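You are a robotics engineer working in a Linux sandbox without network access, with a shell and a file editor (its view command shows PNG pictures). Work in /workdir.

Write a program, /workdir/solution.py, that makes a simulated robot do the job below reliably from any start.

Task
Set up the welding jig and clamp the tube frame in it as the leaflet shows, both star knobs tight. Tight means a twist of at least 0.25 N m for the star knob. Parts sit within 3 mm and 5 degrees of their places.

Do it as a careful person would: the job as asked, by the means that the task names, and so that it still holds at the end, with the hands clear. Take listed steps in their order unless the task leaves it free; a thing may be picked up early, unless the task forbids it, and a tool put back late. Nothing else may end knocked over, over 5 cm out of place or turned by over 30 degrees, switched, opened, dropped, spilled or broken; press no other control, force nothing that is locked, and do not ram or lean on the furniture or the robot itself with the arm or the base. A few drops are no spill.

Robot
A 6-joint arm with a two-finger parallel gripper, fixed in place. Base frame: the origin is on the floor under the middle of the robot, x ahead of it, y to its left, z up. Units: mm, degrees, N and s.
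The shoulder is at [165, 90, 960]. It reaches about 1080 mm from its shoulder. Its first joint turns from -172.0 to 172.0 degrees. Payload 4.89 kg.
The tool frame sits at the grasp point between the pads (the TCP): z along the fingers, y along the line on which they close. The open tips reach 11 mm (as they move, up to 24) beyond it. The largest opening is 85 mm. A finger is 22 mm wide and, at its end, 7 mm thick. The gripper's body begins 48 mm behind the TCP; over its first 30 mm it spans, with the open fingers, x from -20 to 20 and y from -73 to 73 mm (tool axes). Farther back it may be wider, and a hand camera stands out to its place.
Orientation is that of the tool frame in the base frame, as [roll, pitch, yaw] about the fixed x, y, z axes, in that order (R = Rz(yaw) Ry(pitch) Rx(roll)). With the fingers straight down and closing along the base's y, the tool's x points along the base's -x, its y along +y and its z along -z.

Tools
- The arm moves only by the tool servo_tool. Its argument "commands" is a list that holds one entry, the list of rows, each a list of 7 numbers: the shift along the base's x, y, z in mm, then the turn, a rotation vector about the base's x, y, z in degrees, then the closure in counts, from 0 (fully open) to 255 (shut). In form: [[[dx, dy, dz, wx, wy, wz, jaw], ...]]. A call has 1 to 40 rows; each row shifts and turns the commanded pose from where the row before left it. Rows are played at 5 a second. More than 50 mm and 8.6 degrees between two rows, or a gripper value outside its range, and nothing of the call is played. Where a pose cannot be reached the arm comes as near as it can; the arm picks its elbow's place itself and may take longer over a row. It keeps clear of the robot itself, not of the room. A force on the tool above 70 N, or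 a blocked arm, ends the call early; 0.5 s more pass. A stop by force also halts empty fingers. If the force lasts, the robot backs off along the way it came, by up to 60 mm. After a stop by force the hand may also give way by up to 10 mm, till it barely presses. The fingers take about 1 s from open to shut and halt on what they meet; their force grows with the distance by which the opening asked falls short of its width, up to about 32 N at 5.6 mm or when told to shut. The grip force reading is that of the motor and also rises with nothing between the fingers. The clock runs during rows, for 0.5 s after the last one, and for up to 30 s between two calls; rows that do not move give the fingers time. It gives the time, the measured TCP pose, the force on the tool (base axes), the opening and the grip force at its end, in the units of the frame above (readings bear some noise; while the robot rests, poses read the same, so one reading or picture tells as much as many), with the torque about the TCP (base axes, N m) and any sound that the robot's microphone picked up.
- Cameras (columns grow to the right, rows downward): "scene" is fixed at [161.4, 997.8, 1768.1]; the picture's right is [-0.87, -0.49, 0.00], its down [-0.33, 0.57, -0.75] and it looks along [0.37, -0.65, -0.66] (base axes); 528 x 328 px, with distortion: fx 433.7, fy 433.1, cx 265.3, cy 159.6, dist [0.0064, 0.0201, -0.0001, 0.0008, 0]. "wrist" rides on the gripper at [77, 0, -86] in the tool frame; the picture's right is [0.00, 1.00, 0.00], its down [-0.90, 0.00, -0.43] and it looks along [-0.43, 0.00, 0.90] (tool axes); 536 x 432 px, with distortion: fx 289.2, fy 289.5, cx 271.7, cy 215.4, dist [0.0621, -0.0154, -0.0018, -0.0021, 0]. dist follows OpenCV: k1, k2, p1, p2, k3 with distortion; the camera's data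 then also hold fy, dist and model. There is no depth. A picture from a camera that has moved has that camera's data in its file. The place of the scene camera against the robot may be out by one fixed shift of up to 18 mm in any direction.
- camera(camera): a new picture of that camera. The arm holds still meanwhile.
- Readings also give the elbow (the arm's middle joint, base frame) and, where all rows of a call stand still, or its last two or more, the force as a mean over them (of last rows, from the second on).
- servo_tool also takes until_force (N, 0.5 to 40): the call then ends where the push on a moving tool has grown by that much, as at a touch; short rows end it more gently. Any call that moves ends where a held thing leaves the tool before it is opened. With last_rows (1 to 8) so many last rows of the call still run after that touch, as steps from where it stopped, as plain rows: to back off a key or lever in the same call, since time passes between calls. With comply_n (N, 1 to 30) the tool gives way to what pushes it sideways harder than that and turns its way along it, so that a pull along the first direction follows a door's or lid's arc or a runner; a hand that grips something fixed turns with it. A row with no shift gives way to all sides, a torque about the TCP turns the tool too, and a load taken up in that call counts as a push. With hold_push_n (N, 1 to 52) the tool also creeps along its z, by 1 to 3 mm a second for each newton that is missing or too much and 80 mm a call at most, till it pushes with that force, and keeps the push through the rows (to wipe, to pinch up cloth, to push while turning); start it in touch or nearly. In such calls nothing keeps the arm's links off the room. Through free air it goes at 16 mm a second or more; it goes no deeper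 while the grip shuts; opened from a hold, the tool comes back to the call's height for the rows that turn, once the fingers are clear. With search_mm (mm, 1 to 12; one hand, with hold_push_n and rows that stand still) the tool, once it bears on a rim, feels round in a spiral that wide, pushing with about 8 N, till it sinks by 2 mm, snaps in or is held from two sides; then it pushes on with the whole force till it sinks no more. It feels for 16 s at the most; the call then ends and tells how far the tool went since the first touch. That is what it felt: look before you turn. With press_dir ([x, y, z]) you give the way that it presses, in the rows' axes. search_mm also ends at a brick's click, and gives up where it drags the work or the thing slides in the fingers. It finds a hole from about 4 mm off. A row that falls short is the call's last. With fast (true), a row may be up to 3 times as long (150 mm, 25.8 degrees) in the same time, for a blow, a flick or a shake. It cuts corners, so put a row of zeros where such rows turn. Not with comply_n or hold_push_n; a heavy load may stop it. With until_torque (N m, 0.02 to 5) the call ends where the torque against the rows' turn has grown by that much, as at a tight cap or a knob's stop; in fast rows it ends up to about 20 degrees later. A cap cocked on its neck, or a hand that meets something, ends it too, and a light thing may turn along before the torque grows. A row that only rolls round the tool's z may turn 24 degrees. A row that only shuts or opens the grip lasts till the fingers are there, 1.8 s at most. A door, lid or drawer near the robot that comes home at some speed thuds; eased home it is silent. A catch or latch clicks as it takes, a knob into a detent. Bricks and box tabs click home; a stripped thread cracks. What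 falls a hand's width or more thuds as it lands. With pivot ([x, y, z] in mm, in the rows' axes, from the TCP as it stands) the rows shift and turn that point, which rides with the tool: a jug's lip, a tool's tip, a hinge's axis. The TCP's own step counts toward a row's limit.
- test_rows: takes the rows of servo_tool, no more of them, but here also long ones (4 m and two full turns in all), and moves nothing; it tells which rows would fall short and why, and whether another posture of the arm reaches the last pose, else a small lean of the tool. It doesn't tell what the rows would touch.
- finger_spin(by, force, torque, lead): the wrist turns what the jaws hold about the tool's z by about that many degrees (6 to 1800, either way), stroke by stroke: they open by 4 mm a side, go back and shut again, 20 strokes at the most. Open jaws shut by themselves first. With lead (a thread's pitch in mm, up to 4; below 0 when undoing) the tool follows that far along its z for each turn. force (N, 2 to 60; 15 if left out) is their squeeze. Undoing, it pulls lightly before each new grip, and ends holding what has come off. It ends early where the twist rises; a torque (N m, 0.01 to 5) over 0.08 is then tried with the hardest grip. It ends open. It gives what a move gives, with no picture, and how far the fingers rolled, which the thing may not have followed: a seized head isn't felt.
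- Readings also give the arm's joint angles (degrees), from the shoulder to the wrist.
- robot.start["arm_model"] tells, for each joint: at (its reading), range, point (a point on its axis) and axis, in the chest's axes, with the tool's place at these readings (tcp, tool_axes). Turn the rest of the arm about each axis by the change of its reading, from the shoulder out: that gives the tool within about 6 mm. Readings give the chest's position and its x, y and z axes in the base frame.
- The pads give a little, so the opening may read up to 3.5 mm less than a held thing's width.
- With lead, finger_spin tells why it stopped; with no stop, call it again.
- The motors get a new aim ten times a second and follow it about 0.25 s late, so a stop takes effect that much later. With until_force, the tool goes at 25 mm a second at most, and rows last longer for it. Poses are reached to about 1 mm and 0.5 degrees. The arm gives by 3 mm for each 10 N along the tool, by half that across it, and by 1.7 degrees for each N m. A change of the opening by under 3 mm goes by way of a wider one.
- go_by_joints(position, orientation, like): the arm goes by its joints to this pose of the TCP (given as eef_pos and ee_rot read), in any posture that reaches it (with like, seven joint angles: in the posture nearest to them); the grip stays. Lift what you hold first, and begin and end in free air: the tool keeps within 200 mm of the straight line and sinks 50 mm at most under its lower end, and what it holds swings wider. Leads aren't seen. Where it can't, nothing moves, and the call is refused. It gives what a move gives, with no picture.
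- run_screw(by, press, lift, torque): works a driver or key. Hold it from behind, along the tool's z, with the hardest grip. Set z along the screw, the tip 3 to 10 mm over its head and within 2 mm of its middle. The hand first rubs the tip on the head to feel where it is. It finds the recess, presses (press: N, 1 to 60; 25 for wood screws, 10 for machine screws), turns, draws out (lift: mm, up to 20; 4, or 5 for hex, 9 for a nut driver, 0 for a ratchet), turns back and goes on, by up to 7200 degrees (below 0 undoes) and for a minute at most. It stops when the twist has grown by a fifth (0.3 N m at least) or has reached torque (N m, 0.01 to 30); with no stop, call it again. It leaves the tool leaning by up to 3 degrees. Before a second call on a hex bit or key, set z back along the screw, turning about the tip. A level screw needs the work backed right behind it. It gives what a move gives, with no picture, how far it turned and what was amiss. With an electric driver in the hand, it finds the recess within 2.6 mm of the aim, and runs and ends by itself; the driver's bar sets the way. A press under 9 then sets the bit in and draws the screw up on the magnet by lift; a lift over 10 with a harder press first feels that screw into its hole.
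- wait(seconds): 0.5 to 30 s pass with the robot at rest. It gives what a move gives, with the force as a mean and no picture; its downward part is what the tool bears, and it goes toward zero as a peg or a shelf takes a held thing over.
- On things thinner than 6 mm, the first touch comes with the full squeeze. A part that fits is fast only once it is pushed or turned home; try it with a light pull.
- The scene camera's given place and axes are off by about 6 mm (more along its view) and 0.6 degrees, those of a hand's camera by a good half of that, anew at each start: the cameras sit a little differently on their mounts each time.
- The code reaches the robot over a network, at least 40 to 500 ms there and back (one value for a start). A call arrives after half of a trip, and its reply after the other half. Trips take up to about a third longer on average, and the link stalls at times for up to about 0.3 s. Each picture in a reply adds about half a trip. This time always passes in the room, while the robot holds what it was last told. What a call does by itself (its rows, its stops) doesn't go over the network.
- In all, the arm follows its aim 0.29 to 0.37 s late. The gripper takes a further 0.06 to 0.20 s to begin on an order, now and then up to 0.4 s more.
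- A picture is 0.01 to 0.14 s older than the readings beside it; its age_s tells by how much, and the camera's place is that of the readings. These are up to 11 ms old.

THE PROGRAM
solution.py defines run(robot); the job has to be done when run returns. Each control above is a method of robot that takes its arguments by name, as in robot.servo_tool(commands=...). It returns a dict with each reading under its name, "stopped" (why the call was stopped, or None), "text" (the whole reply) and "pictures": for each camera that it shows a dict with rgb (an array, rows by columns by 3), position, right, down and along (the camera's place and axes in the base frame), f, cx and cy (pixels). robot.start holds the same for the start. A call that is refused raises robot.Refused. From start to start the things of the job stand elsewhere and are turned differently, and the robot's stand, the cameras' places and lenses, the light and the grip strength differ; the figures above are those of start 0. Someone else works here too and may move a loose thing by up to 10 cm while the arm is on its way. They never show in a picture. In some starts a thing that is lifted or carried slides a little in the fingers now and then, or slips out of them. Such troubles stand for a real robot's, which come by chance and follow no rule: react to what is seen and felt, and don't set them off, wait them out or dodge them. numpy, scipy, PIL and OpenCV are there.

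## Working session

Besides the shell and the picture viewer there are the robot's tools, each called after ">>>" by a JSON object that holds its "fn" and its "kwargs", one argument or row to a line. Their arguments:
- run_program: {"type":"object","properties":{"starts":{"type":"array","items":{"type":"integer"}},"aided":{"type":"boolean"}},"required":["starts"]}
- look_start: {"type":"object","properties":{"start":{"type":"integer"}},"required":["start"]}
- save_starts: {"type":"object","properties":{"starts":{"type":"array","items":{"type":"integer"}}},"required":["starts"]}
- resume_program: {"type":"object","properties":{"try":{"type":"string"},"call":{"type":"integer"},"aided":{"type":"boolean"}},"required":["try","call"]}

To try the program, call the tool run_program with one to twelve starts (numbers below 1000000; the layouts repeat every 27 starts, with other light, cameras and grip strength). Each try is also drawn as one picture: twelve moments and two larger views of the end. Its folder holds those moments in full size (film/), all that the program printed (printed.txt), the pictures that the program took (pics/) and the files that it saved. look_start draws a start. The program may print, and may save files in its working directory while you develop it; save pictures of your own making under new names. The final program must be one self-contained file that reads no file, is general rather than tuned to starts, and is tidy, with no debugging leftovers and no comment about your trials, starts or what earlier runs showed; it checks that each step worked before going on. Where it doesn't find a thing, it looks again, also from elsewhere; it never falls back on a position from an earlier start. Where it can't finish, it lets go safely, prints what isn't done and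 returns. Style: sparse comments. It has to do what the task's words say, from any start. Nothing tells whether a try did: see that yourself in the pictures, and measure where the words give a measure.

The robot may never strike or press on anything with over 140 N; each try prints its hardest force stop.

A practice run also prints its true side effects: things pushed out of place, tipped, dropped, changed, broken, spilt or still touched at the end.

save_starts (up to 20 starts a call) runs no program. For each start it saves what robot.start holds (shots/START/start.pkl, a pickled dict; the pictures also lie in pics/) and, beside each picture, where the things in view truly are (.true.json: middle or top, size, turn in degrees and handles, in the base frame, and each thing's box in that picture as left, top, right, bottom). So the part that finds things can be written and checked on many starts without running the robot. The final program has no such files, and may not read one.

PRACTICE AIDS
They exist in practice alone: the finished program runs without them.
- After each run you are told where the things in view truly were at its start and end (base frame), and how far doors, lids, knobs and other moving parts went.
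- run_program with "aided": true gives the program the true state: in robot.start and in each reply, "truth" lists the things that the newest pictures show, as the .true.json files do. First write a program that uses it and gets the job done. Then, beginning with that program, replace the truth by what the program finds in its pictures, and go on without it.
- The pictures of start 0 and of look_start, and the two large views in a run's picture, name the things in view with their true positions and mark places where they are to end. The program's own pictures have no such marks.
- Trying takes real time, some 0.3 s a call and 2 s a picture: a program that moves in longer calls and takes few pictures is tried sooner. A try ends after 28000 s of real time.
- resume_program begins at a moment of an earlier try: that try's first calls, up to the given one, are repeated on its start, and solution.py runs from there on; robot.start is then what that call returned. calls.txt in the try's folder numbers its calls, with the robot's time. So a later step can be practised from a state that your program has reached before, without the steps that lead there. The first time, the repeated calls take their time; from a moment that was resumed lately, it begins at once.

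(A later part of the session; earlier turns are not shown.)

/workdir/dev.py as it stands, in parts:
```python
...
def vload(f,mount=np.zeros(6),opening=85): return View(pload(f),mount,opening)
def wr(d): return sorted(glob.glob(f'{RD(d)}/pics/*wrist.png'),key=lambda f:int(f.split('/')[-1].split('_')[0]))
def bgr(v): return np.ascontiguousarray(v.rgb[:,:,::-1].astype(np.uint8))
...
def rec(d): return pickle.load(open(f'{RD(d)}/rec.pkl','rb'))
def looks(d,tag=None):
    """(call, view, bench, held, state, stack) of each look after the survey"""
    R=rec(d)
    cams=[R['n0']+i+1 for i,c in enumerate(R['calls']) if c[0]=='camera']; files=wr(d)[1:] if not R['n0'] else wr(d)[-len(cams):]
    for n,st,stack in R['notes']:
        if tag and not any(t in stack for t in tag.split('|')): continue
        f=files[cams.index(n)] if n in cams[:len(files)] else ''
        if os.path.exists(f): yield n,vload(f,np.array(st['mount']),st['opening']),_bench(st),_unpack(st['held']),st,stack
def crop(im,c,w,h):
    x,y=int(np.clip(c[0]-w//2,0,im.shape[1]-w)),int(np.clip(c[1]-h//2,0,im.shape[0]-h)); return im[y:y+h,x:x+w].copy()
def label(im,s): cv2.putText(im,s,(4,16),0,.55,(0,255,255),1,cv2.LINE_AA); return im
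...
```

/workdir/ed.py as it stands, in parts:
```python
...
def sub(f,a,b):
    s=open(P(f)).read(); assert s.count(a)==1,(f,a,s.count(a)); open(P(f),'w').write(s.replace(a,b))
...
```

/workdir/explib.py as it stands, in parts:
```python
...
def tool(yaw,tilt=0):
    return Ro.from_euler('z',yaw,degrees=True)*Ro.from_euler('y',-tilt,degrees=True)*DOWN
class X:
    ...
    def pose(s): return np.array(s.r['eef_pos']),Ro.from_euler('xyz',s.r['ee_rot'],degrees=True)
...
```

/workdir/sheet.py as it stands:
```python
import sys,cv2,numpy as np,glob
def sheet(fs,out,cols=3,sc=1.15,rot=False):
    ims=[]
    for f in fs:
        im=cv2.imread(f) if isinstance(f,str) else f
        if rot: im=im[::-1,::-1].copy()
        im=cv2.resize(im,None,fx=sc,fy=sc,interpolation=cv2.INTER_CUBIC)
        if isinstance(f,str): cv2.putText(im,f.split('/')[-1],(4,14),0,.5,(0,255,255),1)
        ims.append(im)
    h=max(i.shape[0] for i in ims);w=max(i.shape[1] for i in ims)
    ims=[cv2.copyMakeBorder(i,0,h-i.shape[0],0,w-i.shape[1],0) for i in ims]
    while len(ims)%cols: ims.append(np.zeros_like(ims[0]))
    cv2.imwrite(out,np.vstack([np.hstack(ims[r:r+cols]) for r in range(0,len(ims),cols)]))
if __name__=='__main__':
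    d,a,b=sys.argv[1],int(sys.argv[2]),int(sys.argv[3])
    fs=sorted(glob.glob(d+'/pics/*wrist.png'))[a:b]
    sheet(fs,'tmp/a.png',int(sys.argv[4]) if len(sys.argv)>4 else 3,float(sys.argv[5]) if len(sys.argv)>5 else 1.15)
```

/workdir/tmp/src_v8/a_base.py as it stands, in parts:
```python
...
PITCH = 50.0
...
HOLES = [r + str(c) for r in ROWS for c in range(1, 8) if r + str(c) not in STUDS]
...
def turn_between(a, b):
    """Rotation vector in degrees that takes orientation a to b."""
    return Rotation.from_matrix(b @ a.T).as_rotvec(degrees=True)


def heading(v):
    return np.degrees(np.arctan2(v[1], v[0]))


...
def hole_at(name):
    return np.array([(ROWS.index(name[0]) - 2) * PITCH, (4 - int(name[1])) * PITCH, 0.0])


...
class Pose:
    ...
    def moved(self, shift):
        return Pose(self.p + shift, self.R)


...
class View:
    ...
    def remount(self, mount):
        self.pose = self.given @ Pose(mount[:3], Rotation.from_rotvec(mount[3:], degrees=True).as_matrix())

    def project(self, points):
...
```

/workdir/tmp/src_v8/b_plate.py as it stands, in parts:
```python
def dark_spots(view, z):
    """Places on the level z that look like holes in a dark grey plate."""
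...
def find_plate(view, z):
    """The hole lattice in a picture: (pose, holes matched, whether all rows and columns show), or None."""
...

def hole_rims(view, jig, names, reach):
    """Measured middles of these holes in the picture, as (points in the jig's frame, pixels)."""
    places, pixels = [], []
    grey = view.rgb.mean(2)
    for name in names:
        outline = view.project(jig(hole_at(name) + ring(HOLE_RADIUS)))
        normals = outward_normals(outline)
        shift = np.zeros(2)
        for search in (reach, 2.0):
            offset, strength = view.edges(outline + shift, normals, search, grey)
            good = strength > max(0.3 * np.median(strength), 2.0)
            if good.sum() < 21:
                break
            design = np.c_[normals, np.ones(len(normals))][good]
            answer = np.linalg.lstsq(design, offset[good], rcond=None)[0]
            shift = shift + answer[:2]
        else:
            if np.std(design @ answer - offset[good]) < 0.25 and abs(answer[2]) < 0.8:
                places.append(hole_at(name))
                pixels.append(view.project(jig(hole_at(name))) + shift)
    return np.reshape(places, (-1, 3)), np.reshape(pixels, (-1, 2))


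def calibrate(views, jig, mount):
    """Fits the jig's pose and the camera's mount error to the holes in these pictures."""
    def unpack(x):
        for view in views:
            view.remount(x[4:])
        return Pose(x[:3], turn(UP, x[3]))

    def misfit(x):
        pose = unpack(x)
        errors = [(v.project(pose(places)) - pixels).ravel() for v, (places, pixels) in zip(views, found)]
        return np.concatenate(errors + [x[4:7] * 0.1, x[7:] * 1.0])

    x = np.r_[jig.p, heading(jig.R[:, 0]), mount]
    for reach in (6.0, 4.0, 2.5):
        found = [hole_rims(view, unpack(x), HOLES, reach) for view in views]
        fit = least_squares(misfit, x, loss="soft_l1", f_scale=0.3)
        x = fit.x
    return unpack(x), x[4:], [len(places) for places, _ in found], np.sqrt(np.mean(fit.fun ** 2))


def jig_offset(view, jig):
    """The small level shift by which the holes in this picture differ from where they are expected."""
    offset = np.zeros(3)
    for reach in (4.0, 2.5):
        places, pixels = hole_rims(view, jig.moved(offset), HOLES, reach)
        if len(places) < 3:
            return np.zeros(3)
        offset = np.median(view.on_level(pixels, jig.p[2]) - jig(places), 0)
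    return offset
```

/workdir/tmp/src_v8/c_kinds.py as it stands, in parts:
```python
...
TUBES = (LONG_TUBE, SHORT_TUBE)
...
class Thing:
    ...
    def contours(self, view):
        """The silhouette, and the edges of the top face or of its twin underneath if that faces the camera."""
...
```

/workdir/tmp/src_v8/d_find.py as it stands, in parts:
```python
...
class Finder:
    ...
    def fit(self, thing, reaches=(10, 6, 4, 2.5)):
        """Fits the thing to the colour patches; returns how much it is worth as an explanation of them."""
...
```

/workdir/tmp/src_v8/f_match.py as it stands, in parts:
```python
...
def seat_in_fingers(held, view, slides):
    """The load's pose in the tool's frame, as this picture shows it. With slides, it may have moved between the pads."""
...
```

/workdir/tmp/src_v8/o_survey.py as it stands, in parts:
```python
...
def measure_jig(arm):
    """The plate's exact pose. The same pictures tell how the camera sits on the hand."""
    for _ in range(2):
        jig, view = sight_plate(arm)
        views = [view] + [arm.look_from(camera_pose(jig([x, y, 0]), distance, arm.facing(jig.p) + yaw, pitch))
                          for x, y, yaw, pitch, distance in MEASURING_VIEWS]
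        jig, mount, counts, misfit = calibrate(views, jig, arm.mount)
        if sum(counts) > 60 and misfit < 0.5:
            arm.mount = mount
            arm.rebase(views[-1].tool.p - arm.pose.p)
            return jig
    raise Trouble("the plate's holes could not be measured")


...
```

View /workdir/tmp/a.png

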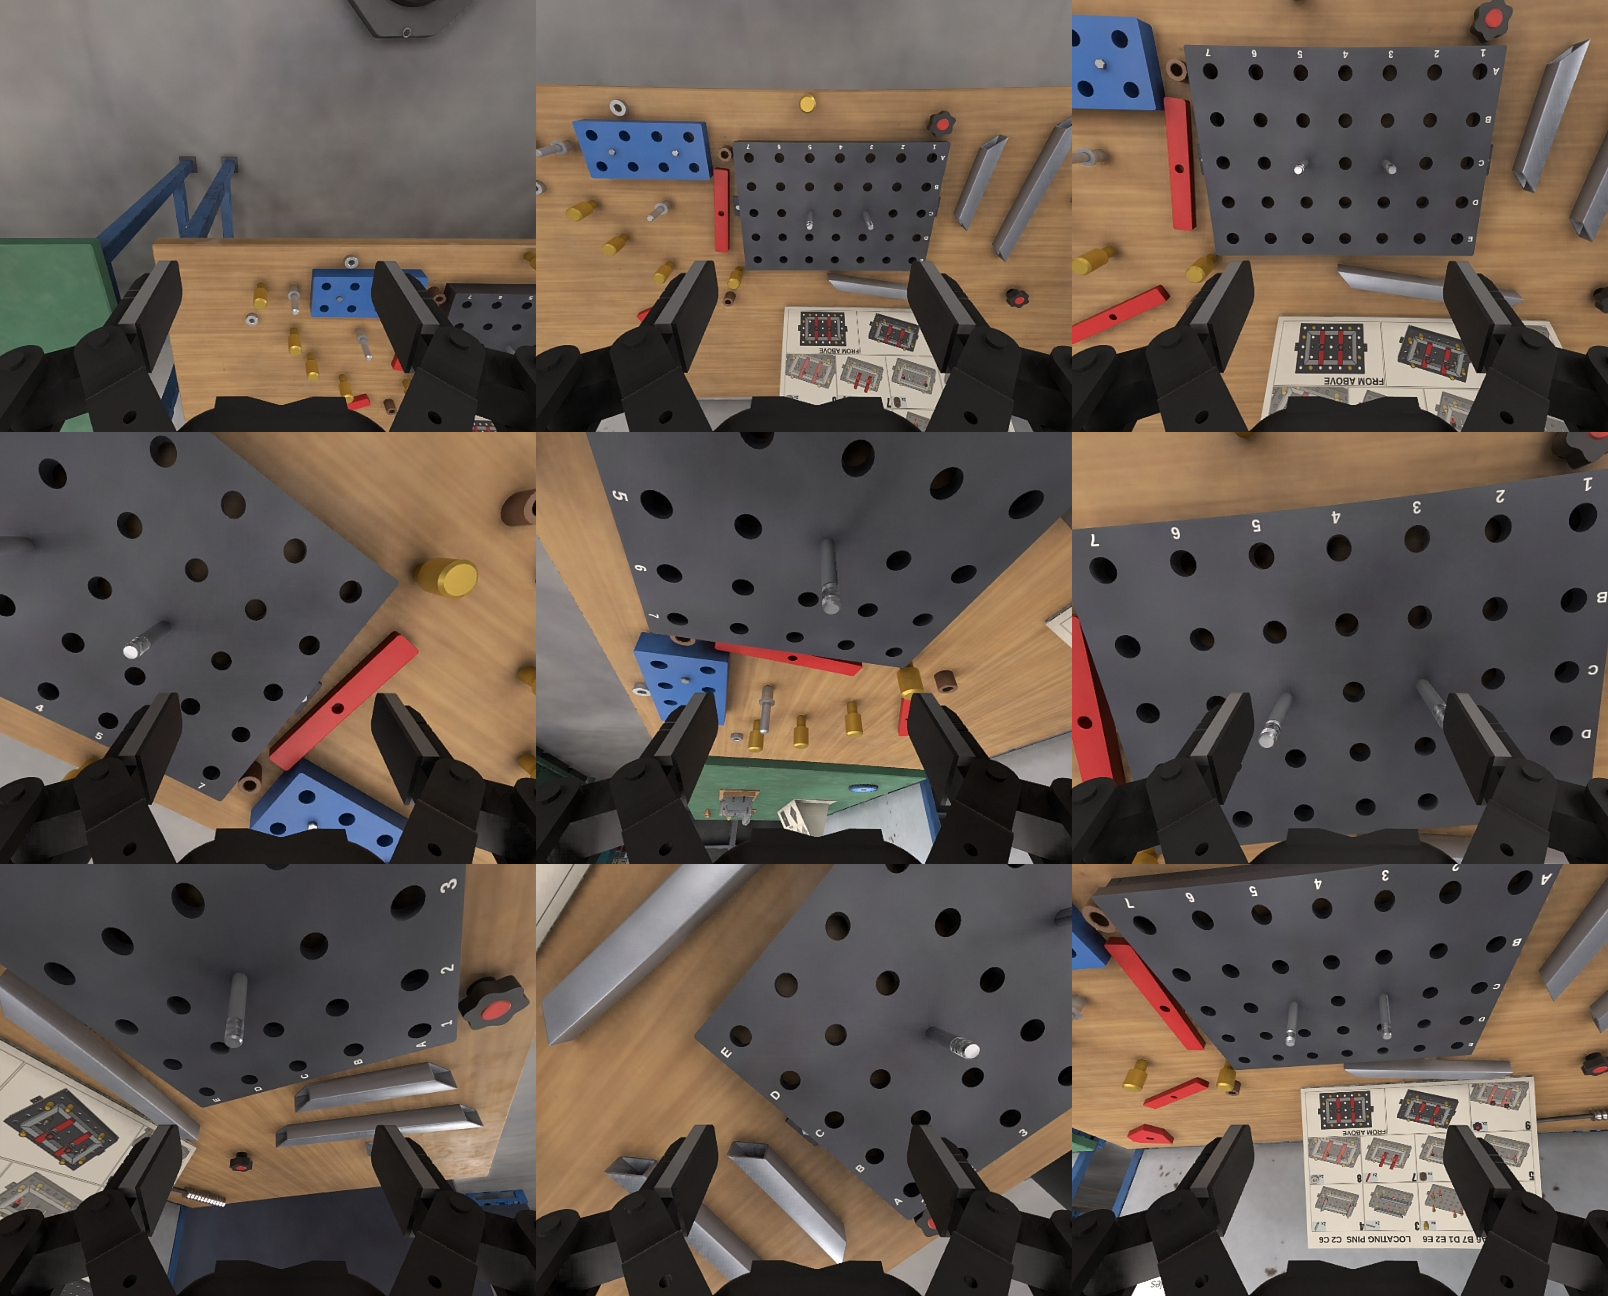

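```bash
cd /workdir && sed -n 125,205p src/a_base.py; cat > t63.py <<'EOF'
from dev import *
import sys
for d in sys.argv[1:]:
    fs=wr(d)[1:]
    for i in range(1,8):
        f=find_plate(vload(fs[i]),772.)
        if f and f[2]: break
    V=[vload(x) for x in fs[i:i+7]]
    jig,mount,counts,mis=calibrate(V,f[0],np.zeros(6))
    print(d,i,f[0].p.round(1),jig.p.round(1),round(heading(jig.R[:,0]),2),mount.round(2),counts,round(mis,3),flush=True)
EOF
timeout 580 python t63.py $(ls runs | grep "^02[123]_")
```

```text
        knuckle = box((-20, 20), (s * 6, s * 73), (-70, -85))
        blocks += [np.vstack([pad, root]), np.vstack([root, joint]), np.vstack([joint, knuckle])]
    return blocks + [box((-20, 20), (-32, 32), (-48, -85))]


class View:
    """One picture of the wrist camera, with its pose corrected by the calibrated mount error."""

    def __init__(self, picture, mount, opening):
        self.rgb = np.asarray(picture["rgb"], np.float32)
        self.size = np.array(self.rgb.shape[1::-1])
        self.focal = np.array([picture["f"], picture.get("fy", picture["f"])], float)
        self.centre = np.array([picture["cx"], picture["cy"]], float)
        self.dist = np.array(picture.get("dist", np.zeros(5)), float)
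        axes = np.array([picture["right"], picture["down"], picture["along"]], float).T
        self.given = Pose(np.array(picture["position"], float), Rotation.from_matrix(axes).as_matrix())
        self.remount(mount)
        self.tool = self.given @ CAMERA.inverse()
        self.clear = 1 - cv2.dilate(self.draw([self.tool(b) for b in hand_blocks(opening)]), np.ones((7, 7)))

    def remount(self, mount):
        self.pose = self.given @ Pose(mount[:3], Rotation.from_rotvec(mount[3:], degrees=True).as_matrix())

    def project(self, points):
        q = (np.asarray(points, float) - self.pose.p) @ self.pose.R
        xy = q[..., :2] / np.maximum(q[..., 2:], 1.0)
        x, y = xy[..., 0], xy[..., 1]
        r2 = np.minimum(x * x + y * y, 2.0)
        k1, k2, p1, p2, k3 = self.dist
        gain = 1 + r2 * (k1 + r2 * (k2 + r2 * k3))
        xc, yc = np.clip(x, -1.5, 1.5), np.clip(y, -1.5, 1.5)
        u = x * gain + 2 * p1 * xc * yc + p2 * (r2 + 2 * xc * xc)
        v = y * gain + p1 * (r2 + 2 * yc * yc) + 2 * p2 * xc * yc
        return np.clip(np.stack([u, v], -1) * self.focal + self.centre, -4000, 4000)

    def rays(self, pixels):
        matrix = np.array([[self.focal[0], 0, self.centre[0]], [0, self.focal[1], self.centre[1]], [0, 0, 1]])
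        xy = cv2.undistortPoints(np.array(pixels, float).reshape(-1, 1, 2), matrix, self.dist)[:, 0]
        return unit(np.c_[xy, np.ones(len(xy))] @ self.pose.R.T)

    def on_level(self, pixels, z):
        d = self.rays(pixels)
        return self.pose.p + d * ((z - self.pose.p[2]) / np.minimum(d[:, 2], -1e-3))[:, None]

    def sample(self, image, pixels):
        uv = np.asarray(pixels, np.float32)
        grid = uv if uv.ndim == 3 else uv.reshape(-1, 1, 2)
        out = cv2.remap(image, grid[..., 0], grid[..., 1], cv2.INTER_LINEAR, borderMode=cv2.BORDER_CONSTANT)
        return out.reshape(uv.shape[:-1] + image.shape[2:])

    def sees(self, pixels):
        return self.sample(self.clear.astype(np.float32), pixels) > 0.99

    def frames(self, points):
        """Which of the points fall within the picture."""
        pixels = self.project(points)
        ahead = (points - self.pose.p) @ self.pose.R[:, 2] > 20
        return ahead & np.all((pixels > 0) & (pixels < self.size), -1)

    def slopes(self):
        """The colour gradients along the rows and the columns, against the local brightness."""
        smooth = cv2.GaussianBlur(self.rgb, (0, 0), 1.0)
        scale = 8 * (0.05 * cv2.blur(self.rgb.mean(2), (7, 7))[..., None] + 1.5)
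        return [cv2.Sobel(smooth, cv2.CV_32F, *order) / scale for order in ((1, 0), (0, 1))]

    def sight(self):
        """The direction of each pixel's ray."""
        coarse = np.mgrid[0:self.size[1] + 8:8, 0:self.size[0] + 8:8][::-1].transpose(1, 2, 0)
        rays = self.rays(coarse).reshape(coarse.shape[:2] + (3,)).astype(np.float32)
        return self.sample(rays, np.mgrid[0:self.size[1], 0:self.size[0]][::-1].transpose(1, 2, 0) / 8)

    def cover(self, things):
        """Mask of the pixels whose rays meet one of these large things."""
        rays = self.sight[::2, ::2]
        ends = self.pose.p + 3000 * rays.reshape(-1, 3)
        hit = np.any([thing.hides(self.pose.p, ends) for thing in things], 0).reshape(rays.shape[:2])
        return cv2.resize(hit.astype(np.uint8), tuple(map(int, self.size)), interpolation=cv2.INTER_NEAREST)

    def draw(self, blocks):
021_start112 1 [650.4 198.8 769.9] [650.4 199.5 772.1] 0.0 [-0.6   1.87 -2.75  0.19  0.2  -0.04] [33, 15, 15, 22, 14, 17, 31] 0.129
021_start113 1 [746.  -46.8 772.1] [749.6 -49.4 772.1] -0.08 [-2.1   2.9  -1.4  -0.12 -0.14  0.09] [33, 20, 14, 22, 16, 16, 30] 0.132
021_start114 1 [ 598.6 -246.9  776.5] [ 601.5 -247.6  772. ] -45.0 [ 1.88 -1.27  5.41 -0.25 -0.08 -0.04] [33, 15, 15, 23, 14, 17, 30] 0.136
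021_start115 1 [460.  390.4 778.9] [459.7 389.4 772.3] 45.0 [-0.47 -4.75  3.18 -0.19 -0.08 -0.1 ] [31, 33, 17, 14, 22, 15, 14] 0.129
021_start116 1 [753.8 -98.1 774.7] [ 750.8 -100.2  772.4] 0.04 [-1.19 -1.01 -1.29  0.34 -0.16  0.01] [33, 20, 13, 22, 16, 15, 30] 0.164
021_start117 1 [ 749.2 -101.6  777.9] [750.1 -99.4 772.5] -0.01 [ 2.91 -0.82  4.31  0.   -0.09 -0.12] [33, 20, 13, 23, 16, 16, 29] 0.167
021_start118 1 [750.9 -53.7 771.4] [749.8 -50.1 772.4] -0.01 [ 1.82 -2.15 -4.19 -0.18  0.24  0.09] [33, 17, 14, 24, 16, 15, 30] 0.27
021_start119 1 [746.9 -98.7 776. ] [ 749.7 -100.5  772.3] 0.0 [-0.06  1.83  3.88  0.08 -0.23 -0.39] [33, 20, 13, 23, 16, 15, 30] 0.155
021_start120 1 [795.2  45.8 773.3] [799.7  49.6 772.3] 0.03 [ 3.3   2.26  1.38 -0.17  0.04  0.06] [33, 17, 15, 24, 16, 17, 31] 0.185
021_start121 1 [699.2 -47.6 767.7] [699.1 -50.1 772. ] -0.09 [-2.67 -0.34 -5.92 -0.2  -0.02 -0.1 ] [33, 20, 15, 22, 15, 16, 31] 0.245
021_start122 1 [695.9  49.7 771.9] [699.7  50.4 772.3] 0.04 [ 0.51  1.45 -1.53 -0.34 -0.14  0.61] [33, 17, 16, 24, 17, 16, 31] 0.219
021_start123 1 [390.1 525.9 770.6] [388.9 530.3 772.3] 45.0 [ 3.09 -1.44  1.88 -0.41  0.27 -0.16] [33, 33, 15, 15, 23, 16, 17] 0.131
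022_start124 1 [703.9   1.9 772.4] [7.003e+02 3.000e-01 7.724e+02] 0.01 [-3.41 -0.67 -3.35  0.38  0.19  0.05] [33, 17, 15, 23, 16, 14, 30] 0.135
022_start125 1 [746.4 -56.7 778.2] [749.7 -50.6 772.1] -0.01 [ 2.75  0.37  5.12 -0.08  0.39  0.2 ] [33, 18, 13, 23, 16, 16, 30] 0.157
022_start126 1 [650.9  -0.8 773.2] [6.508e+02 1.000e-01 7.724e+02] 0.01 [ 0.16 -0.21 -0.87  0.07  0.1  -0.08] [33, 18, 15, 22, 15, 14, 30] 0.138
022_start127 1 [6.979e+02 4.000e-01 7.757e+02] [7.001e+02 7.000e-01 7.721e+02] -0.03 [ 1.07 -1.25  4.18 -0.27 -0.04 -0.26] [33, 17, 14, 21, 15, 15, 29] 0.131
022_start128 1 [ 7.532e+02 -4.000e-01  7.690e+02] [750.    0.  771.7] -0.0 [-2.45 -0.55 -1.03  0.34  0.32 -0.06] [33, 17, 15, 23, 15, 14, 31] 0.351
022_start129 1 [ 599.2 -246.3  776.7] [ 601.6 -247.3  772. ] -44.96 [ 1.35  0.17  4.56 -0.05 -0.05 -0.02] [33, 15, 16, 23, 15, 17, 30] 0.113
022_start130 2 [393.8 390.2 770.3] [388.4 388.7 772.3] 44.96 [ 1.05 -3.17 -3.53  0.22  0.33 -0.14] [33, 17, 16, 24, 17, 15, 21] 0.181
022_start131 1 [752.6 -47.7 777.3] [750.3 -49.8 772.2] 0.01 [-1.67 -1.38 -0.34  0.3  -0.11 -0.09] [33, 19, 14, 22, 16, 16, 30] 0.199
022_start132 1 [750.1  48.3 771.7] [750.2  50.6 772.3] -0.08 [-0.72 -0.29 -1.53 -0.04  0.44  0.03] [33, 18, 16, 24, 17, 15, 31] 0.18
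022_start133 1 [748.6 -51.3 776.9] [749.9 -49.6 772.1] -0.02 [ 0.6  -0.24  2.43 -0.05  0.05  0.36] [33, 19, 13, 21, 16, 16, 30] 0.122
022_start134 1 [546.   95.7 769.7] [549.6  99.5 772.2] -0.0 [ 1.9   3.35 -0.83 -0.03  0.24 -0.  ] [33, 16, 16, 23, 16, 17, 19] 0.163
022_start135 1 [ 7.468e+02 -7.000e-01  7.785e+02] [ 7.508e+02 -7.000e-01  7.722e+02] -0.03 [-1.11  2.89  4.99  0.14  0.1   0.  ] [33, 17, 14, 22, 15, 15, 30] 0.176
023_start136 2 [ 551.4 -204.   772.8] [ 550.5 -200.9  772.5] 0.09 [ 2.1  -1.18 -2.07 -0.05  0.    0.11] [33, 19, 15, 19, 18, 15, 25] 0.321
023_start137 1 [752.   -1.9 770.9] [ 7.501e+02 -5.000e-01  7.723e+02] -0.03 [ 0.22  0.24 -4.    0.25  0.15  0.01] [33, 18, 15, 23, 15, 14, 31] 0.158
023_start138 1 [ 749.9 -147.9  769.3] [ 749.9 -149.3  772.1] -0.02 [-1.09 -0.36 -4.   -0.2  -0.08  0.13] [33, 20, 13, 20, 16, 14, 30] 0.157
023_start139 1 [651.4 197.3 762.1] [651.5 196.6 760.8] -0.34 [-0.11 -1.1  -0.4  -0.12 -0.16  0.22] [33, 0, 0, 23, 0, 0, 0] 0.07
023_start140 1 [752.6 -52.4 772.3] [750.5 -49.9 772.1] -0.01 [ 0.34 -4.31 -1.19 -0.27  0.18  0.13] [33, 18, 14, 22, 15, 15, 30] 0.135
023_start141 1 [ 599.2 -245.7  770.8] [ 601.2 -248.2  772.3] -44.97 [-1.8   2.53 -1.2  -0.15  0.16  0.04] [33, 15, 15, 22, 14, 17, 30] 0.174
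023_start142 1 [461.5 386.6 779.1] [458.9 388.7 772.4] 45.01 [ 1.41 -2.04  3.33  0.04  0.22 -0.2 ] [31, 33, 18, 14, 23, 16, 16] 0.144
023_start143 1 [750.8 -98.1 782.6] [750.3 -99.6 772.3] -0.05 [-1.82 -2.97  7.13  0.1   0.05 -0.03] [33, 20, 13, 20, 16, 15, 29] 0.139
023_start144 1 [ 748.9 -100.9  770.4] [ 749.3 -100.1  772.5] 0.08 [ 0.57  1.44 -3.87  0.07 -0.   -0.07] [33, 20, 13, 22, 16, 16, 29] 0.129
023_start145 1 [744.4 -50.3 772.5] [750.4 -50.7 772.5] 0.04 [ 1.62  7.32 -0.32  0.29 -0.2  -0.41] [33, 18, 13, 21, 16, 16, 29] 0.138
023_start146 1 [ 748.6 -103.8  771. ] [ 750.1 -100.6  772.4] -0.02 [ 2.31  0.83 -2.81 -0.13  0.11 -0.15] [33, 19, 13, 22, 16, 16, 29] 0.167
023_start147 1 [802.8  51.3 766.3] [800.4  49.5 772.2] -0.03 [-2.24  0.66 -8.84  0.21  0.02 -0.1 ] [33, 18, 17, 23, 16, 14, 32] 0.172
```

```bash
cd /workdir && python - <<'EOF'
from ed import *
sub('b_plate.py','''def hole_rims(view''','''def hole_spots(view, jig):
    """Rough middles of the holes in the picture, as (points in the jig's frame, pixels)."""
    spots = dark_spots(view, jig.p[2])
    spots, places = np.c_[spots, np.full(len(spots), jig.p[2])], np.array([hole_at(name) for name in HOLES])
    distances, nearest = cKDTree(jig(places)).query(spots)
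    near = distances < 0.36 * PITCH
    return places[nearest[near]], view.project(spots[near])


def hole_rims(view''')
sub('b_plate.py','''    for reach in (6.0, 4.0, 2.5):
        found = [hole_rims(view, unpack(x), HOLES, reach) for view in views]
''','''    for reach in (None, None, 6.0, 4.0, 2.5):
        found = [hole_rims(view, unpack(x), reach) if reach else hole_spots(view, unpack(x)) for view in views]
''')
sub('b_plate.py','''def hole_rims(view, jig, names, reach):
    """Measured middles of these holes''','''def hole_rims(view, jig, reach):
    """Exact middles of the holes''')
sub('b_plate.py','''    for name in names:
''','''    for name in HOLES:
''')
sub('b_plate.py','''jig.moved(offset), HOLES, reach)''','''jig.moved(offset), reach)''')
sub('o_survey.py','''        if sum(counts) > 60 and misfit < 0.5:''','''        if sorted(counts)[1] >= 6 and misfit < 0.5:''')
sub('b_plate.py','''np.sqrt(np.mean(fit.fun ** 2))''','''np.percentile(np.abs(fit.fun), 80)''')
EOF
cat > t64.py <<'EOF'
from dev import *
import sys
rng=np.random.default_rng(len(sys.argv))
for d in sys.argv[1:]:
    fs=wr(d)[1:]
    st=rec(d)['states']; n=17 if not st else sum(c[0]=='camera' for c in rec(d)['calls'][:min(st)])
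    i=1 if not st else n-18
    V=[vload(x) for x in fs[i:i+7]]
    t=time.time(); f=find_plate(V[0],772.); jig,mount,counts,mis=calibrate(V,f[0],np.zeros(6)); t=time.time()-t
    out=[]
    for k in range(3):
        m=mount+np.r_[rng.choice([-9,9],2),rng.choice([-18,18]),rng.choice([-.8,.8],3)]
        for v in V: v.remount(m)
        f=find_plate(V[0],772.); j2,m2,c2,mi2=calibrate(V,f[0],m)
        out.append((round(float(np.linalg.norm(j2.p-jig.p)),1),sorted(c2)[1]))
    print(d,i,jig.p.round(1).tolist(),mount.round(1)[:3],counts,round(mis,3),f'{t:.1f}s',out,flush=True)
EOF
export OMP_NUM_THREADS=1; (timeout 550 python t64.py $(ls runs | grep "^023_") & timeout 550 python t64.py $(ls runs | grep "^022_") 021_start118; wait)
```

```text
022_start124 1 [700.3, 0.3, 772.4] [-3.4 -0.7 -3.3] [33, 17, 15, 23, 16, 14, 30] 0.174 1.9s [(22.8, 0), (0.0, 15), (0.0, 15)]
023_start136 2 [550.5, -200.9, 772.5] [ 2.1 -1.2 -2.1] [33, 19, 15, 19, 18, 15, 25] 0.388 2.3s [(0.0, 15), (26.8, 0), (257.7, 0)]
022_start125 1 [749.7, -50.6, 772.1] [2.8 0.4 5.1] [33, 18, 13, 23, 16, 16, 30] 0.178 1.9s [(0.0, 16), (0.0, 16), (0.0, 16)]
023_start137 1 [750.1, -0.5, 772.3] [ 0.2  0.2 -4. ] [33, 18, 15, 23, 15, 14, 31] 0.187 2.0s [(0.0, 15), (0.0, 15), (0.0, 15)]
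022_start126 1 [650.8, 0.1, 772.4] [ 0.2 -0.2 -0.9] [33, 18, 15, 22, 15, 14, 30] 0.175 2.9s [(33.4, 0), (26.7, 0), (0.0, 15)]
023_start138 1 [749.9, -149.3, 772.1] [-1.1 -0.4 -4. ] [33, 20, 13, 20, 16, 14, 30] 0.192 2.5s [(68.3, 0), (36.3, 0), (0.0, 14)]
023_start139 1 [649.3, 199.9, 772.3] [  2.8  -0.  -12.1] [33, 14, 16, 23, 17, 17, 31] 0.159 1.7s [(0.0, 16), (31.5, 0), (0.0, 16)]
022_start127 1 [700.1, 0.7, 772.1] [ 1.1 -1.2  4.2] [33, 17, 14, 21, 15, 15, 29] 0.176 2.1s [(0.0, 15), (0.0, 15), (0.0, 15)]
023_start140 1 [750.5, -49.9, 772.1] [ 0.3 -4.3 -1.2] [33, 18, 14, 22, 15, 15, 30] 0.154 1.9s [(26.9, 0), (0.0, 15), (20.7, 0)]
022_start128 1 [750.0, 0.0, 771.7] [-2.4 -0.6 -1. ] [33, 17, 15, 23, 15, 14, 31] 0.44 3.1s [(32.4, 0), (0.0, 15), (20.4, 0)]
023_start141 1 [601.2, -248.2, 772.3] [-1.8  2.5 -1.2] [33, 15, 15, 22, 14, 17, 30] 0.199 2.0s [(0.0, 15), (0.0, 15), (23.2, 0)]
022_start129 1 [601.6, -247.3, 772.0] [1.4 0.2 4.6] [33, 15, 16, 23, 15, 17, 30] 0.133 2.1s [(28.7, 0), (0.0, 15), (0.0, 15)]
023_start142 2 [458.9, 388.7, 772.3] [ 1.4 -2.3  3.4] [33, 18, 14, 23, 16, 16, 28] 0.184 1.9s [(0.0, 16), (31.1, 0), (0.0, 16)]
022_start130 2 [388.4, 388.7, 772.3] [ 1.1 -3.2 -3.5] [33, 17, 16, 24, 17, 15, 21] 0.236 1.7s [(0.0, 16), (28.2, 0), (0.0, 16)]
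023_start143 1 [750.3, -99.6, 772.3] [-1.8 -3.   7.1] [33, 20, 13, 21, 16, 15, 29] 0.166 1.7s [(0.0, 15), (0.0, 15), (0.0, 15)]
022_start131 1 [750.3, -49.8, 772.2] [-1.7 -1.4 -0.3] [33, 19, 14, 22, 16, 16, 30] 0.274 1.8s [(0.0, 16), (21.5, 0), (34.0, 0)]
023_start144 1 [749.3, -100.1, 772.5] [ 0.6  1.4 -3.9] [33, 20, 13, 22, 16, 16, 29] 0.158 1.7s [(0.0, 16), (26.8, 0), (29.9, 0)]
022_start132 1 [750.2, 50.6, 772.3] [-0.7 -0.3 -1.5] [33, 18, 16, 24, 17, 15, 31] 0.226 2.5s [(0.0, 16), (0.0, 16), (47.1, 0)]
023_start145 1 [750.4, -50.7, 772.5] [ 1.6  7.3 -0.3] [33, 18, 13, 21, 16, 16, 29] 0.157 3.5s [(0.0, 16), (0.0, 16), (0.0, 16)]
022_start133 1 [749.9, -49.6, 772.1] [ 0.6 -0.2  2.4] [33, 19, 13, 21, 16, 16, 30] 0.136 4.0s [(0.0, 16), (41.1, 0), (32.9, 0)]
023_start146 1 [750.1, -100.6, 772.4] [ 2.3  0.8 -2.8] [33, 19, 13, 22, 16, 16, 29] 0.207 3.5s [(0.0, 16), (0.0, 16), (31.7, 0)]
022_start134 1 [549.6, 99.5, 772.2] [ 1.9  3.4 -0.8] [33, 16, 16, 23, 16, 17, 19] 0.182 3.6s [(27.1, 0), (29.3, 0), (0.0, 16)]
023_start147 1 [800.4, 49.5, 772.2] [-2.2  0.7 -8.8] [33, 18, 17, 23, 16, 14, 32] 0.218 2.9s [(36.8, 0), (0.0, 16), (33.1, 0)]
022_start135 1 [750.8, -0.7, 772.2] [-1.1  2.9  5. ] [33, 17, 14, 22, 15, 15, 30] 0.221 3.4s [(21.8, 0), (0.0, 15), (50.1, 0)]
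021_start118 1 [749.8, -50.1, 772.4] [ 1.8 -2.1 -4.2] [33, 17, 14, 24, 16, 15, 30] 0.255 1.7s [(0.0, 15), (0.0, 15), (0.0, 15)]
```

```bash
cd /workdir && awk '$1>=160 && $1<=512' runs/023_start145/log.txt | grep -v "servo\| cam$\|wait n0\|> advance\|> errors\|> aim_load\|< aim_load\|> inspect\|> grip\|< grip T\|< measure T\|> take\|> choose\|> insert\|observe \[\]" | cut -c1-150
```

```text
165 < take plan(c1.3 t0,0 w25 o39,33)
167 < jig_offset [0.11, 0.22, 0.0]
167 > lower [823.0, -50.9, 801.9] 34 12
172 < lower 0.00
172 < insert [823.0, -50.9, 801.9]
172 > enter long tube@[822.9, -50.7, 785.0] [75.0, 0.0, 0.0]
175 > true_up long tube@[822.9, -50.7, 785.0] 1.20
175 > measure long tube@[822.9, -50.7, 785.0]
177 < jig_offset [-0.08, 0.18, 0.0]
177 < seat_on_jig 0.95
177 < errors [2.96, 0.20]
177 > nudge long tube@[824.6, -47.8, 785.0]
191 > measure long tube@[825.4, -50.7, 785.0]
193 < jig_offset [0.35, 0.32, 0.0]
193 < seat_on_jig 0.95
193 < errors [1.34, 0.65]
193 > mount long tube [-75.0, 0.0, 0.0]
193 < choose long tube@[736.2, 177.1, 753.0]q0.94
200 < take plan(c3.9 t0,0 w25 o39,33)
202 < jig_offset [-0.05, 0.28, 0.0]
202 > lower [677.8, -22.8, 800.6] 34 12
205 < lower 0.05
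205 < insert [677.8, -22.8, 800.6]
205 > enter long tube@[677.9, -50.8, 785.0] [-75.0, 0.0, 0.0]
208 > true_up long tube@[677.9, -50.8, 785.0] 1.20
208 > measure long tube@[677.9, -50.8, 785.0]
210 < jig_offset [-0.03, 0.07, 0.0]
210 < seat_on_jig 0.95
210 < errors [3.48, 0.06]
210 > nudge long tube@[678.7, -49.6, 785.0]
222 > measure long tube@[675.4, -50.8, 785.0]
224 < jig_offset [0.21, 0.2, 0.0]
224 < seat_on_jig 0.95
224 < errors [1.78, 0.09]
224 > nudge long tube@[677.0, -51.5, 785.0]
236 > measure long tube@[675.4, -50.8, 785.0]
238 < jig_offset [0.23, 0.32, 0.0]
238 < seat_on_jig 0.95
238 < errors [1.88, 0.02]
238 > mount short tube [0.0, 125.0, 0.0]
238 < choose short tube@[749.1, 343.5, 753.0]q0.99
246 < take plan(c2.4 t0,0 w25 o39,33)
248 < jig_offset [-0.15, -0.05, 0.0]
248 > lower [738.6, 79.8, 799.9] 34 12
254 < lower -0.00
254 < insert [738.6, 79.8, 799.9]
254 > enter short tube@[738.7, 79.9, 785.0] [0.0, 125.0, 0.0]
258 > true_up short tube@[738.7, 79.9, 785.0] 1.20
258 > measure short tube@[738.7, 79.9, 785.0]
260 < jig_offset [-0.21, 0.02, 0.0]
260 < seat_on_jig 0.92
260 < errors [9.85, 8.25]
260 > nudge short tube@[741.8, 79.4, 785.0]
272 > measure short tube@[750.3, 74.3, 785.0]
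274 < jig_offset [-0.37, 0.22, 0.0]
274 < seat_on_jig 0.86
274 < errors [0.57, 0.21]
274 > mount short tube [-0.0, -125.0, 0.0]
274 > free [short tube@[973.4, 452.3, 753.0]q0.98] [762.1, -181.3, 772.5]
274 > shift short tube@[973.4, 452.3, 753.0]q0.98 [760.2, 269.3, 740.5]
285 < take plan(c6.7 t38,38 w25 o39,33)
285 > set_down plan(c6.7 t38,38 w25 o39,33)
286 > lower [752.0, 264.6, 766.1] 6 20
291 < lower -0.20
294 < set_down short tube@[760.2, 269.3, 753.0]
294 > study short tube@[760.2, 269.3, 753.0]
300 < observe [short tube@[761.0, 268.4, 753.0]q0.99]
300 < free True
300 < choose short tube@[761.0, 268.4, 753.0]q0.99
310 < take plan(c2.5 t0,0 w25 o39,33)
312 < jig_offset [-0.18, 0.2, 0.0]
312 > lower [762.6, -181.2, 801.1] 34 12
318 < lower 13.80
318 < insert [762.6, -181.2, 801.1]
318 > enter short tube@[762.1, -181.3, 785.0] [-0.0, -125.0, 0.0]
318 > doubt_frame
321 > true_up short tube@[762.1, -181.3, 785.0] 1.20
321 > measure short tube@[762.1, -181.3, 785.0]
323 < jig_offset [-0.41, -0.01, 0.0]
323 < seat_on_jig 0.84
323 < errors [15.88, 9.45]
323 > nudge short tube@[763.0, -185.4, 785.0]
331 > measure short tube@[750.5, -175.7, 785.0]
333 < jig_offset [-0.29, 0.17, 0.0]
333 < seat_on_jig 0.81
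333 < errors [0.67, 0.45]
333 > true_up long tube@[824.1, -50.9, 785.0] 1.80
333 > measure long tube@[824.1, -50.9, 785.0]
335 < jig_offset [0.07, 0.21, 0.0]
335 < seat_on_jig 0.92
335 < errors [1.35, 0.07]
335 > true_up long tube@[676.9, -49.7, 785.0] 1.80
335 > measure long tube@[676.9, -49.7, 785.0]
338 < jig_offset [0.03, 0.35, 0.0]
338 < seat_on_jig 0.93
338 < errors [1.22, 0.20]
338 > true_up short tube@[750.1, 74.8, 785.0] 1.80
338 > measure short tube@[750.1, 74.8, 785.0]
340 < jig_offset [0.08, 0.05, 0.0]
340 < seat_on_jig 0.85
340 < errors [0.70, 0.35]
340 > mount locating pin [0.0, 100.0, -20.0]
340 < choose locating pin@[690.4, -249.6, 773.5]q0.78
348 < take plan(c1.7 t0,0 w11 o25,19)
350 < seat_in_fingers [-4.1, 0.0, 71.6]
350 < jig_offset [-0.1, -0.12, 0.0]
350 > lower [750.2, 45.0, 824.2] 24 12
356 < lower 19.79
356 > feel_in [750.2, 45.0, 824.2]
358 < feel_in 15.09
361 < seat_in_fingers [-4.0, 0.0, 71.6]
361 < jig_offset [0.09, -0.03, 0.0]
361 > lower [750.4, 45.3, 824.2] 24 12
367 < lower 14.79
367 > feel_in [750.4, 45.3, 824.2]
369 < feel_in -4.91
369 < insert [750.4, 45.3, 824.2]
369 > enter locating pin@[750.3, 49.3, 785.5] [0.0, 100.0, -20.0]
372 > true_up locating pin@[750.3, 49.3, 785.5] 1.60
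372 > measure locating pin@[750.3, 49.3, 785.5]
374 < jig_offset [0.13, -0.04, 0.0]
374 < seat_on_jig 0.52
376 < jig_offset [0.09, 0.11, 0.0]
376 < seat_on_jig 0.58
376 < errors [0.00, 0.00]
376 > mount locating pin [0.0, -100.0, -20.0]
376 < choose locating pin@[624.9, -552.6, 773.5]q1.00
382 < take plan(c1.4 t0,0 w11 o25,19)
384 < seat_in_fingers [-4.9, 0.0, 71.0]
384 < jig_offset [-0.26, -0.0, 0.0]
384 > lower [750.2, -145.8, 823.6] 24 12
390 < lower 20.08
390 > feel_in [750.2, -145.8, 823.6]
392 < feel_in 5.38
395 < seat_in_fingers [-5.2, 0.0, 71.0]
395 < jig_offset [-0.01, -0.08, 0.0]
395 > lower [750.4, -145.6, 823.6] 24 12
401 < lower 3.68
401 > feel_in [750.4, -145.6, 823.6]
403 < feel_in -1.82
403 < insert [750.4, -145.6, 823.6]
403 > enter locating pin@[750.5, -150.7, 785.5] [0.0, -100.0, -20.0]
406 > true_up locating pin@[750.5, -150.7, 785.5] 1.60
406 > measure locating pin@[750.5, -150.7, 785.5]
408 < jig_offset [-0.32, 0.03, 0.0]
408 < seat_on_jig 0.62
408 < errors [0.00, 0.00]
408 > mount hinge barrel [0.0, 100.0, 4.0]
408 < choose hinge barrel@[926.3, -226.9, 751.5]q1.00
413 < take plan(c1.7 t0,0 w23 o37,31)
415 < seat_in_fingers [-3.6, -0.0, 33.3]
415 < jig_offset [-0.06, 0.0, 0.0]
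415 > lower [750.3, 45.7, 809.9] 44 12
421 < lower 18.50
421 > feel_in [750.3, 45.7, 809.9]
423 < feel_in 7.50
426 < seat_in_fingers [-4.9, 0.0, 33.3]
426 < jig_offset [-0.09, -0.19, 0.0]
426 > lower [750.2, 44.2, 809.9] 44 12
432 < lower 6.90
432 > feel_in [750.2, 44.2, 809.9]
434 < feel_in -4.70
434 < insert [750.2, 44.2, 809.9]
434 > enter hinge barrel@[750.3, 49.3, 787.5] [0.0, 100.0, 4.0]
437 > true_up hinge barrel@[750.3, 49.3, 787.5] 1.60
437 > measure hinge barrel@[750.3, 49.3, 787.5]
439 < jig_offset [-0.09, 0.12, 0.0]
439 < seat_on_jig 0.62
439 < errors [0.00, 0.00]
439 > mount hinge barrel [0.0, -100.0, 4.0]
439 < choose hinge barrel@[940.8, -308.1, 751.5]q1.00
449 < take plan(c2.9 t8,8 w23 o37,31)
451 < seat_in_fingers [-5.6, 0.0, 32.7]
451 < jig_offset [-0.16, 0.11, 0.0]
451 > lower [750.3, -140.8, 808.2] 44 12
457 < lower 19.03
457 > feel_in [750.3, -140.8, 808.2]
459 < feel_in 1.53
459 < insert [750.3, -140.8, 808.2]
459 > enter hinge barrel@[750.5, -150.7, 787.5] [0.0, -100.0, 4.0]
459 > doubt_frame
462 > true_up hinge barrel@[750.5, -150.7, 787.5] 1.60
462 > measure hinge barrel@[750.5, -150.7, 787.5]
464 < jig_offset [-0.22, 0.26, 0.0]
464 < seat_on_jig 0.57
464 < errors [0.00, 0.00]
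464 > true_up long tube@[824.3, -51.5, 785.0] 1.80
464 > measure long tube@[824.3, -51.5, 785.0]
466 < jig_offset [0.09, 0.09, 0.0]
466 < seat_on_jig 0.95
466 < errors [1.66, 0.48]
466 > true_up long tube@[676.3, -50.0, 785.0] 1.80
466 > measure long tube@[676.3, -50.0, 785.0]
468 < jig_offset [0.12, 0.08, 0.0]
468 < seat_on_jig 0.95
468 < errors [3.14, 0.49]
468 > nudge long tube@[675.6, -47.6, 785.0]
479 > measure long tube@[675.4, -50.8, 785.0]
482 < jig_offset [0.02, 0.06, 0.0]
482 < seat_on_jig 0.95
482 < errors [1.24, 0.07]
482 > true_up short tube@[749.8, 74.7, 785.0] 1.80
482 > measure short tube@[749.8, 74.7, 785.0]
485 < jig_offset [-0.02, -0.08, 0.0]
485 < seat_on_jig 0.57
485 < errors [6.76, 6.13]
485 > nudge short tube@[748.1, 80.7, 785.0]
491 < grip False
491 > measure short tube@[748.1, 80.7, 785.0]
493 < jig_offset [-0.07, 0.1, 0.0]
493 < seat_on_jig 0.60
493 < errors [11.30, 10.61]
493 > nudge short tube@[741.4, 81.2, 785.0]
498 < grip False
498 > measure short tube@[741.4, 81.2, 785.0]
500 < jig_offset [-0.11, -0.13, 0.0]
500 < seat_on_jig 0.61
500 < errors [11.49, 10.67]
500 > nudge short tube@[741.5, 81.6, 785.0]
506 < grip False
506 > measure short tube@[741.5, 81.6, 785.0]
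508 < jig_offset [-0.09, 0.09, 0.0]
508 < seat_on_jig 0.60
508 < errors [11.29, 10.50]
508 ! true_up the short tube does not sit in its place
508 ! advance the short tube does not sit in its place
508 > recover
508 > empty_hand
508 > search stop pin
508 > search long tube
508 > search short tube
508 > search locating pin
508 > search hinge barrel
511 > forget hinge barrel@[750.3, 49.3, 787.3]~
511 > park
512 > set_down plan(c0.0 t0,0 w23 o23,31)
```

```bash
cd /workdir && cat > t65.py <<'EOF'
from dev import *
import sys
ims=[]
d=sys.argv[1]
for n,v,B,h,st,stack in looks(d,'aim_load'):
    if h.kind in TUBES or n>int(sys.argv[2]): continue
    p=seat_in_fingers(h,v,True); dp=p.p-h.pose.p
    key=f'{d[9:]}:{n}'
    t=Thing(h.kind,v.tool@p); im=cv2.resize(bgr(v),None,fx=2,fy=2,interpolation=cv2.INTER_CUBIC)
    for q in t.contours(v)[1][::2]: cv2.circle(im,tuple((q*2+.5).round().astype(int)),1,(0,255,0),-1)
    for q in Thing(h.kind,v.tool@h.pose).contours(v)[1][::2]: cv2.circle(im,tuple((q*2+.5).round().astype(int)),1,(0,0,255),-1)
    print(key,h.kind.name,h.pose.p.round(1),dp.round(1),turn_between(h.pose.R,p.R).round(1))
    ims.append(label(crop(im,2*v.project(t.centre),380,380),key))
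sheet(ims,'tmp/a.png',4,1)
EOF
rm -f tmp/a.png; timeout 550 python t65.py 023_start145 460; awk '$1>=340 && $1<=358' runs/023_start145/log.txt | cut -c1-200
```

```text
145:54 stop pin [ 0.  0. 50.] [-0.4  0.  -0. ] [0. 0. 0.]
145:70 stop pin [-0.6  0.  50.6] [-0.8  0.  -0. ] [0. 0. 0.]
145:89 stop pin [-0.5  0.  50. ] [-1. -0. -0.] [0. 0. 0.]
145:106 stop pin [-0.1  0.  49.7] [-0.7  0.   0. ] [0. 0. 0.]
145:126 stop pin [14.3  0.  50.1] [-0.6  0.  -0. ] [0. 0. 0.]
145:145 stop pin [15.2  0.  50.3] [-0.8 -0.  -0. ] [ 0. -0. -0.]
145:350 locating pin [-3.6  0.  71.6] [-0.5  0.   0. ] [0. 0. 0.]
145:361 locating pin [-3.6  0.  71.6] [0.1 0.  1. ] [ 0.   7.3 -0. ]
145:384 locating pin [-3.7  0.  71. ] [-1.2  0.   0. ] [0. 0. 0.]
145:395 locating pin [-3.7  0.  71. ] [ 3.1  0.  -7. ] [-0.  21.6  0. ]
145:415 hinge barrel [-3.2  0.  33.3] [-0.4 -0.  -0. ] [0. 0. 0.]
145:426 hinge barrel [-3.2  0.  33.3] [-5.3 -0.  -2. ] [ -0.  -15.4   0. ]
145:451 hinge barrel [-4.7  0.  32.7] [-0.9  0.  -0. ] [ 0. -0.  0.]
340 cam
340 < jig_offset [0.08, 0.05, 0.0]
340 < seat_on_jig 0.85
340 < measure True
340 > errors short tube@[749.8, 74.7, 785.0]
340 < errors [0.70, 0.35]
340 > advance
340 > mount locating pin [0.0, 100.0, -20.0]
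340 > choose locating pin [750.3, 49.3, 752.5]
340 < choose locating pin@[690.4, -249.6, 773.5]q0.78
340 > take locating pin@[690.4, -249.6, 773.5]q0.78 [750.3, 49.3, 752.5]
340 > inspect locating pin@[690.4, -249.6, 773.5]q0.78 [686.9, -247.6, 886.5]
341 servo n10 d[-18.4, -322.2, -99.6] j1  -> t681 [688.5, -245.4, 888.2] [-180.0, 0.1, 149.9] F[-0.1, 0.6, 0.3] M[-0.01, 0.02, -0.01] o85.3 
342 cam
342 < observe []
342 > grip locating pin@[690.0, -249.8, 773.5]q0.78 plan(c1.7 t0,0 w11 o25,19)
343 servo n3 d[-0.6, -1.0, 0.2] j177  -> t683 [688.5, -246.0, 889.4] [-180.0, 0.1, 150.0] F[-0.6, -0.4, 0.3] M[0.0, 0.02, -0.02] o25.8 
344 servo n16 d[-0.4, -0.6, -75.4] j177 until_force=6 -> t687 [685.9, -246.9, 815.0] [-180.0, 0.1, 150.0] F[1.0, 0.5, 0.3] M[0.03, 0.02, -0.01] o25.8 
345 servo n2 d[1.8, -0.3, -1.4] j177  -> t688 [688.4, -246.5, 814.0] [-180.0, 0.1, 150.0] F[0.1, 0.1, 0.6] M[0.0, 0.03, -0.02] o25.8 
346 servo n2 d[-0.7, -0.7, -0.4] j177  -> t690 [687.9, -247.5, 814.1] [180.0, -0.4, 150.0] F[-0.6, -0.6, 0.3] M[-0.03, 0.02, -0.04] o25.8 
347 servo n2 d[-0.2, 0.3, -0.5] j177  -> t691 [688.0, -247.5, 814.2] [180.0, 0.1, 150.0] F[-0.2, 0.0, 0.3] M[-0.03, 0.0, 0.0] o25.8 
348 servo n2 d[0.0, 0.0, 0.0] j253  -> t692 [687.9, -247.4, 814.2] [180.0, 0.1, 150.0] F[0.1, 0.0, -0.9] M[0.02, 0.0, 0.01] o11.7 
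348 < grip True
348 < take plan(c1.7 t0,0 w11 o25,19)
348 > insert plan(c1.7 t0,0 w11 o25,19)
349 servo n27 d[63.5, 293.4, 53.4] j253  -> t699 [752.0, 45.1, 865.8] [180.0, 0.2, -89.8] F[0.9, 0.3, -0.9] M[-0.02, -0.01, 0.01] o11.7 
349 > aim_load plan(c1.7 t0,0 w11 o25,19)
350 cam
350 < seat_in_fingers [-4.1, 0.0, 71.6]
350 < jig_offset [-0.1, -0.12, 0.0]
350 < aim_load [750.2, 45.0, 824.2]
350 > lower [750.2, 45.0, 824.2] 24 12
351 servo n2 d[-0.4, 0.1, -16.5] j253 until_force=8 -> t701 [751.2, 45.5, 850.1] [180.0, 0.2, -89.7] F[0.1, -0.9, -1.0] M[0.03, -0.05, 0.03] o11.7 
352 servo n2 d[0.2, 0.1, 0.1] j253  -> t702 [751.2, 45.6, 850.0] [179.7, -0.2, -90.2] F[-0.4, -0.2, -1.0] M[-0.03, 0.02, 0.0] o11.7 
353 servo n2 d[0.2, 0.0, 0.2] j253  -> t703 [751.3, 45.5, 850.6] [-179.6, -0.1, -90.2] F[0.0, 0.9, -0.9] M[-0.03, -0.01, 0.03] o11.7 
354 servo n2 d[0.1, 0.1, -0.4] j253  -> t705 [751.3, 45.5, 850.4] [179.9, 0.2, -89.7] F[-0.1, 0.7, -1.4] M[-0.04, 0.01, 0.0] o11.7 
355 servo n2 d[0.1, 0.1, -0.2] j253  -> t706 [751.6, 46.4, 850.0] [180.0, 0.2, -89.7] F[-0.2, 0.9, -0.4] M[0.02, 0.01, -0.01] o11.7 
356 servo n15 d[-0.2, -0.8, -35.8] j253 until_force=8 -> t708 [753.0, 46.1, 846.0] [179.8, -0.1, -90.1] F[-0.6, 0.1, 0.2] M[0.01, -0.02, 0.02] o11.7 stopped in row 5: the force on the tool changed by 
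356 < lower 19.79
356 > feel_in [750.2, 45.0, 824.2]
357 servo n3 d[0.0, 0.0, 0.0] j253 hold_push_n=10 search_mm=4 press_dir=[0, 0, -1] -> t725 [753.4, 44.5, 841.6] [179.6, -0.2, -90.1] F[-2.3, -0.7, 3.7] M[-0.06, 0.11, 0.01] o11.7  "time: 725.1\neef_po
358 servo n11 d[0.0, 0.0, -27.4] j253 until_force=8 -> t727 [752.8, 44.9, 841.3] [179.8, 0.0, -90.1] F[0.1, -0.1, -0.5] M[0.03, -0.04, -0.01] o11.7 stopped in row 4: the force on the tool changed by a
358 < feel_in 15.09
```

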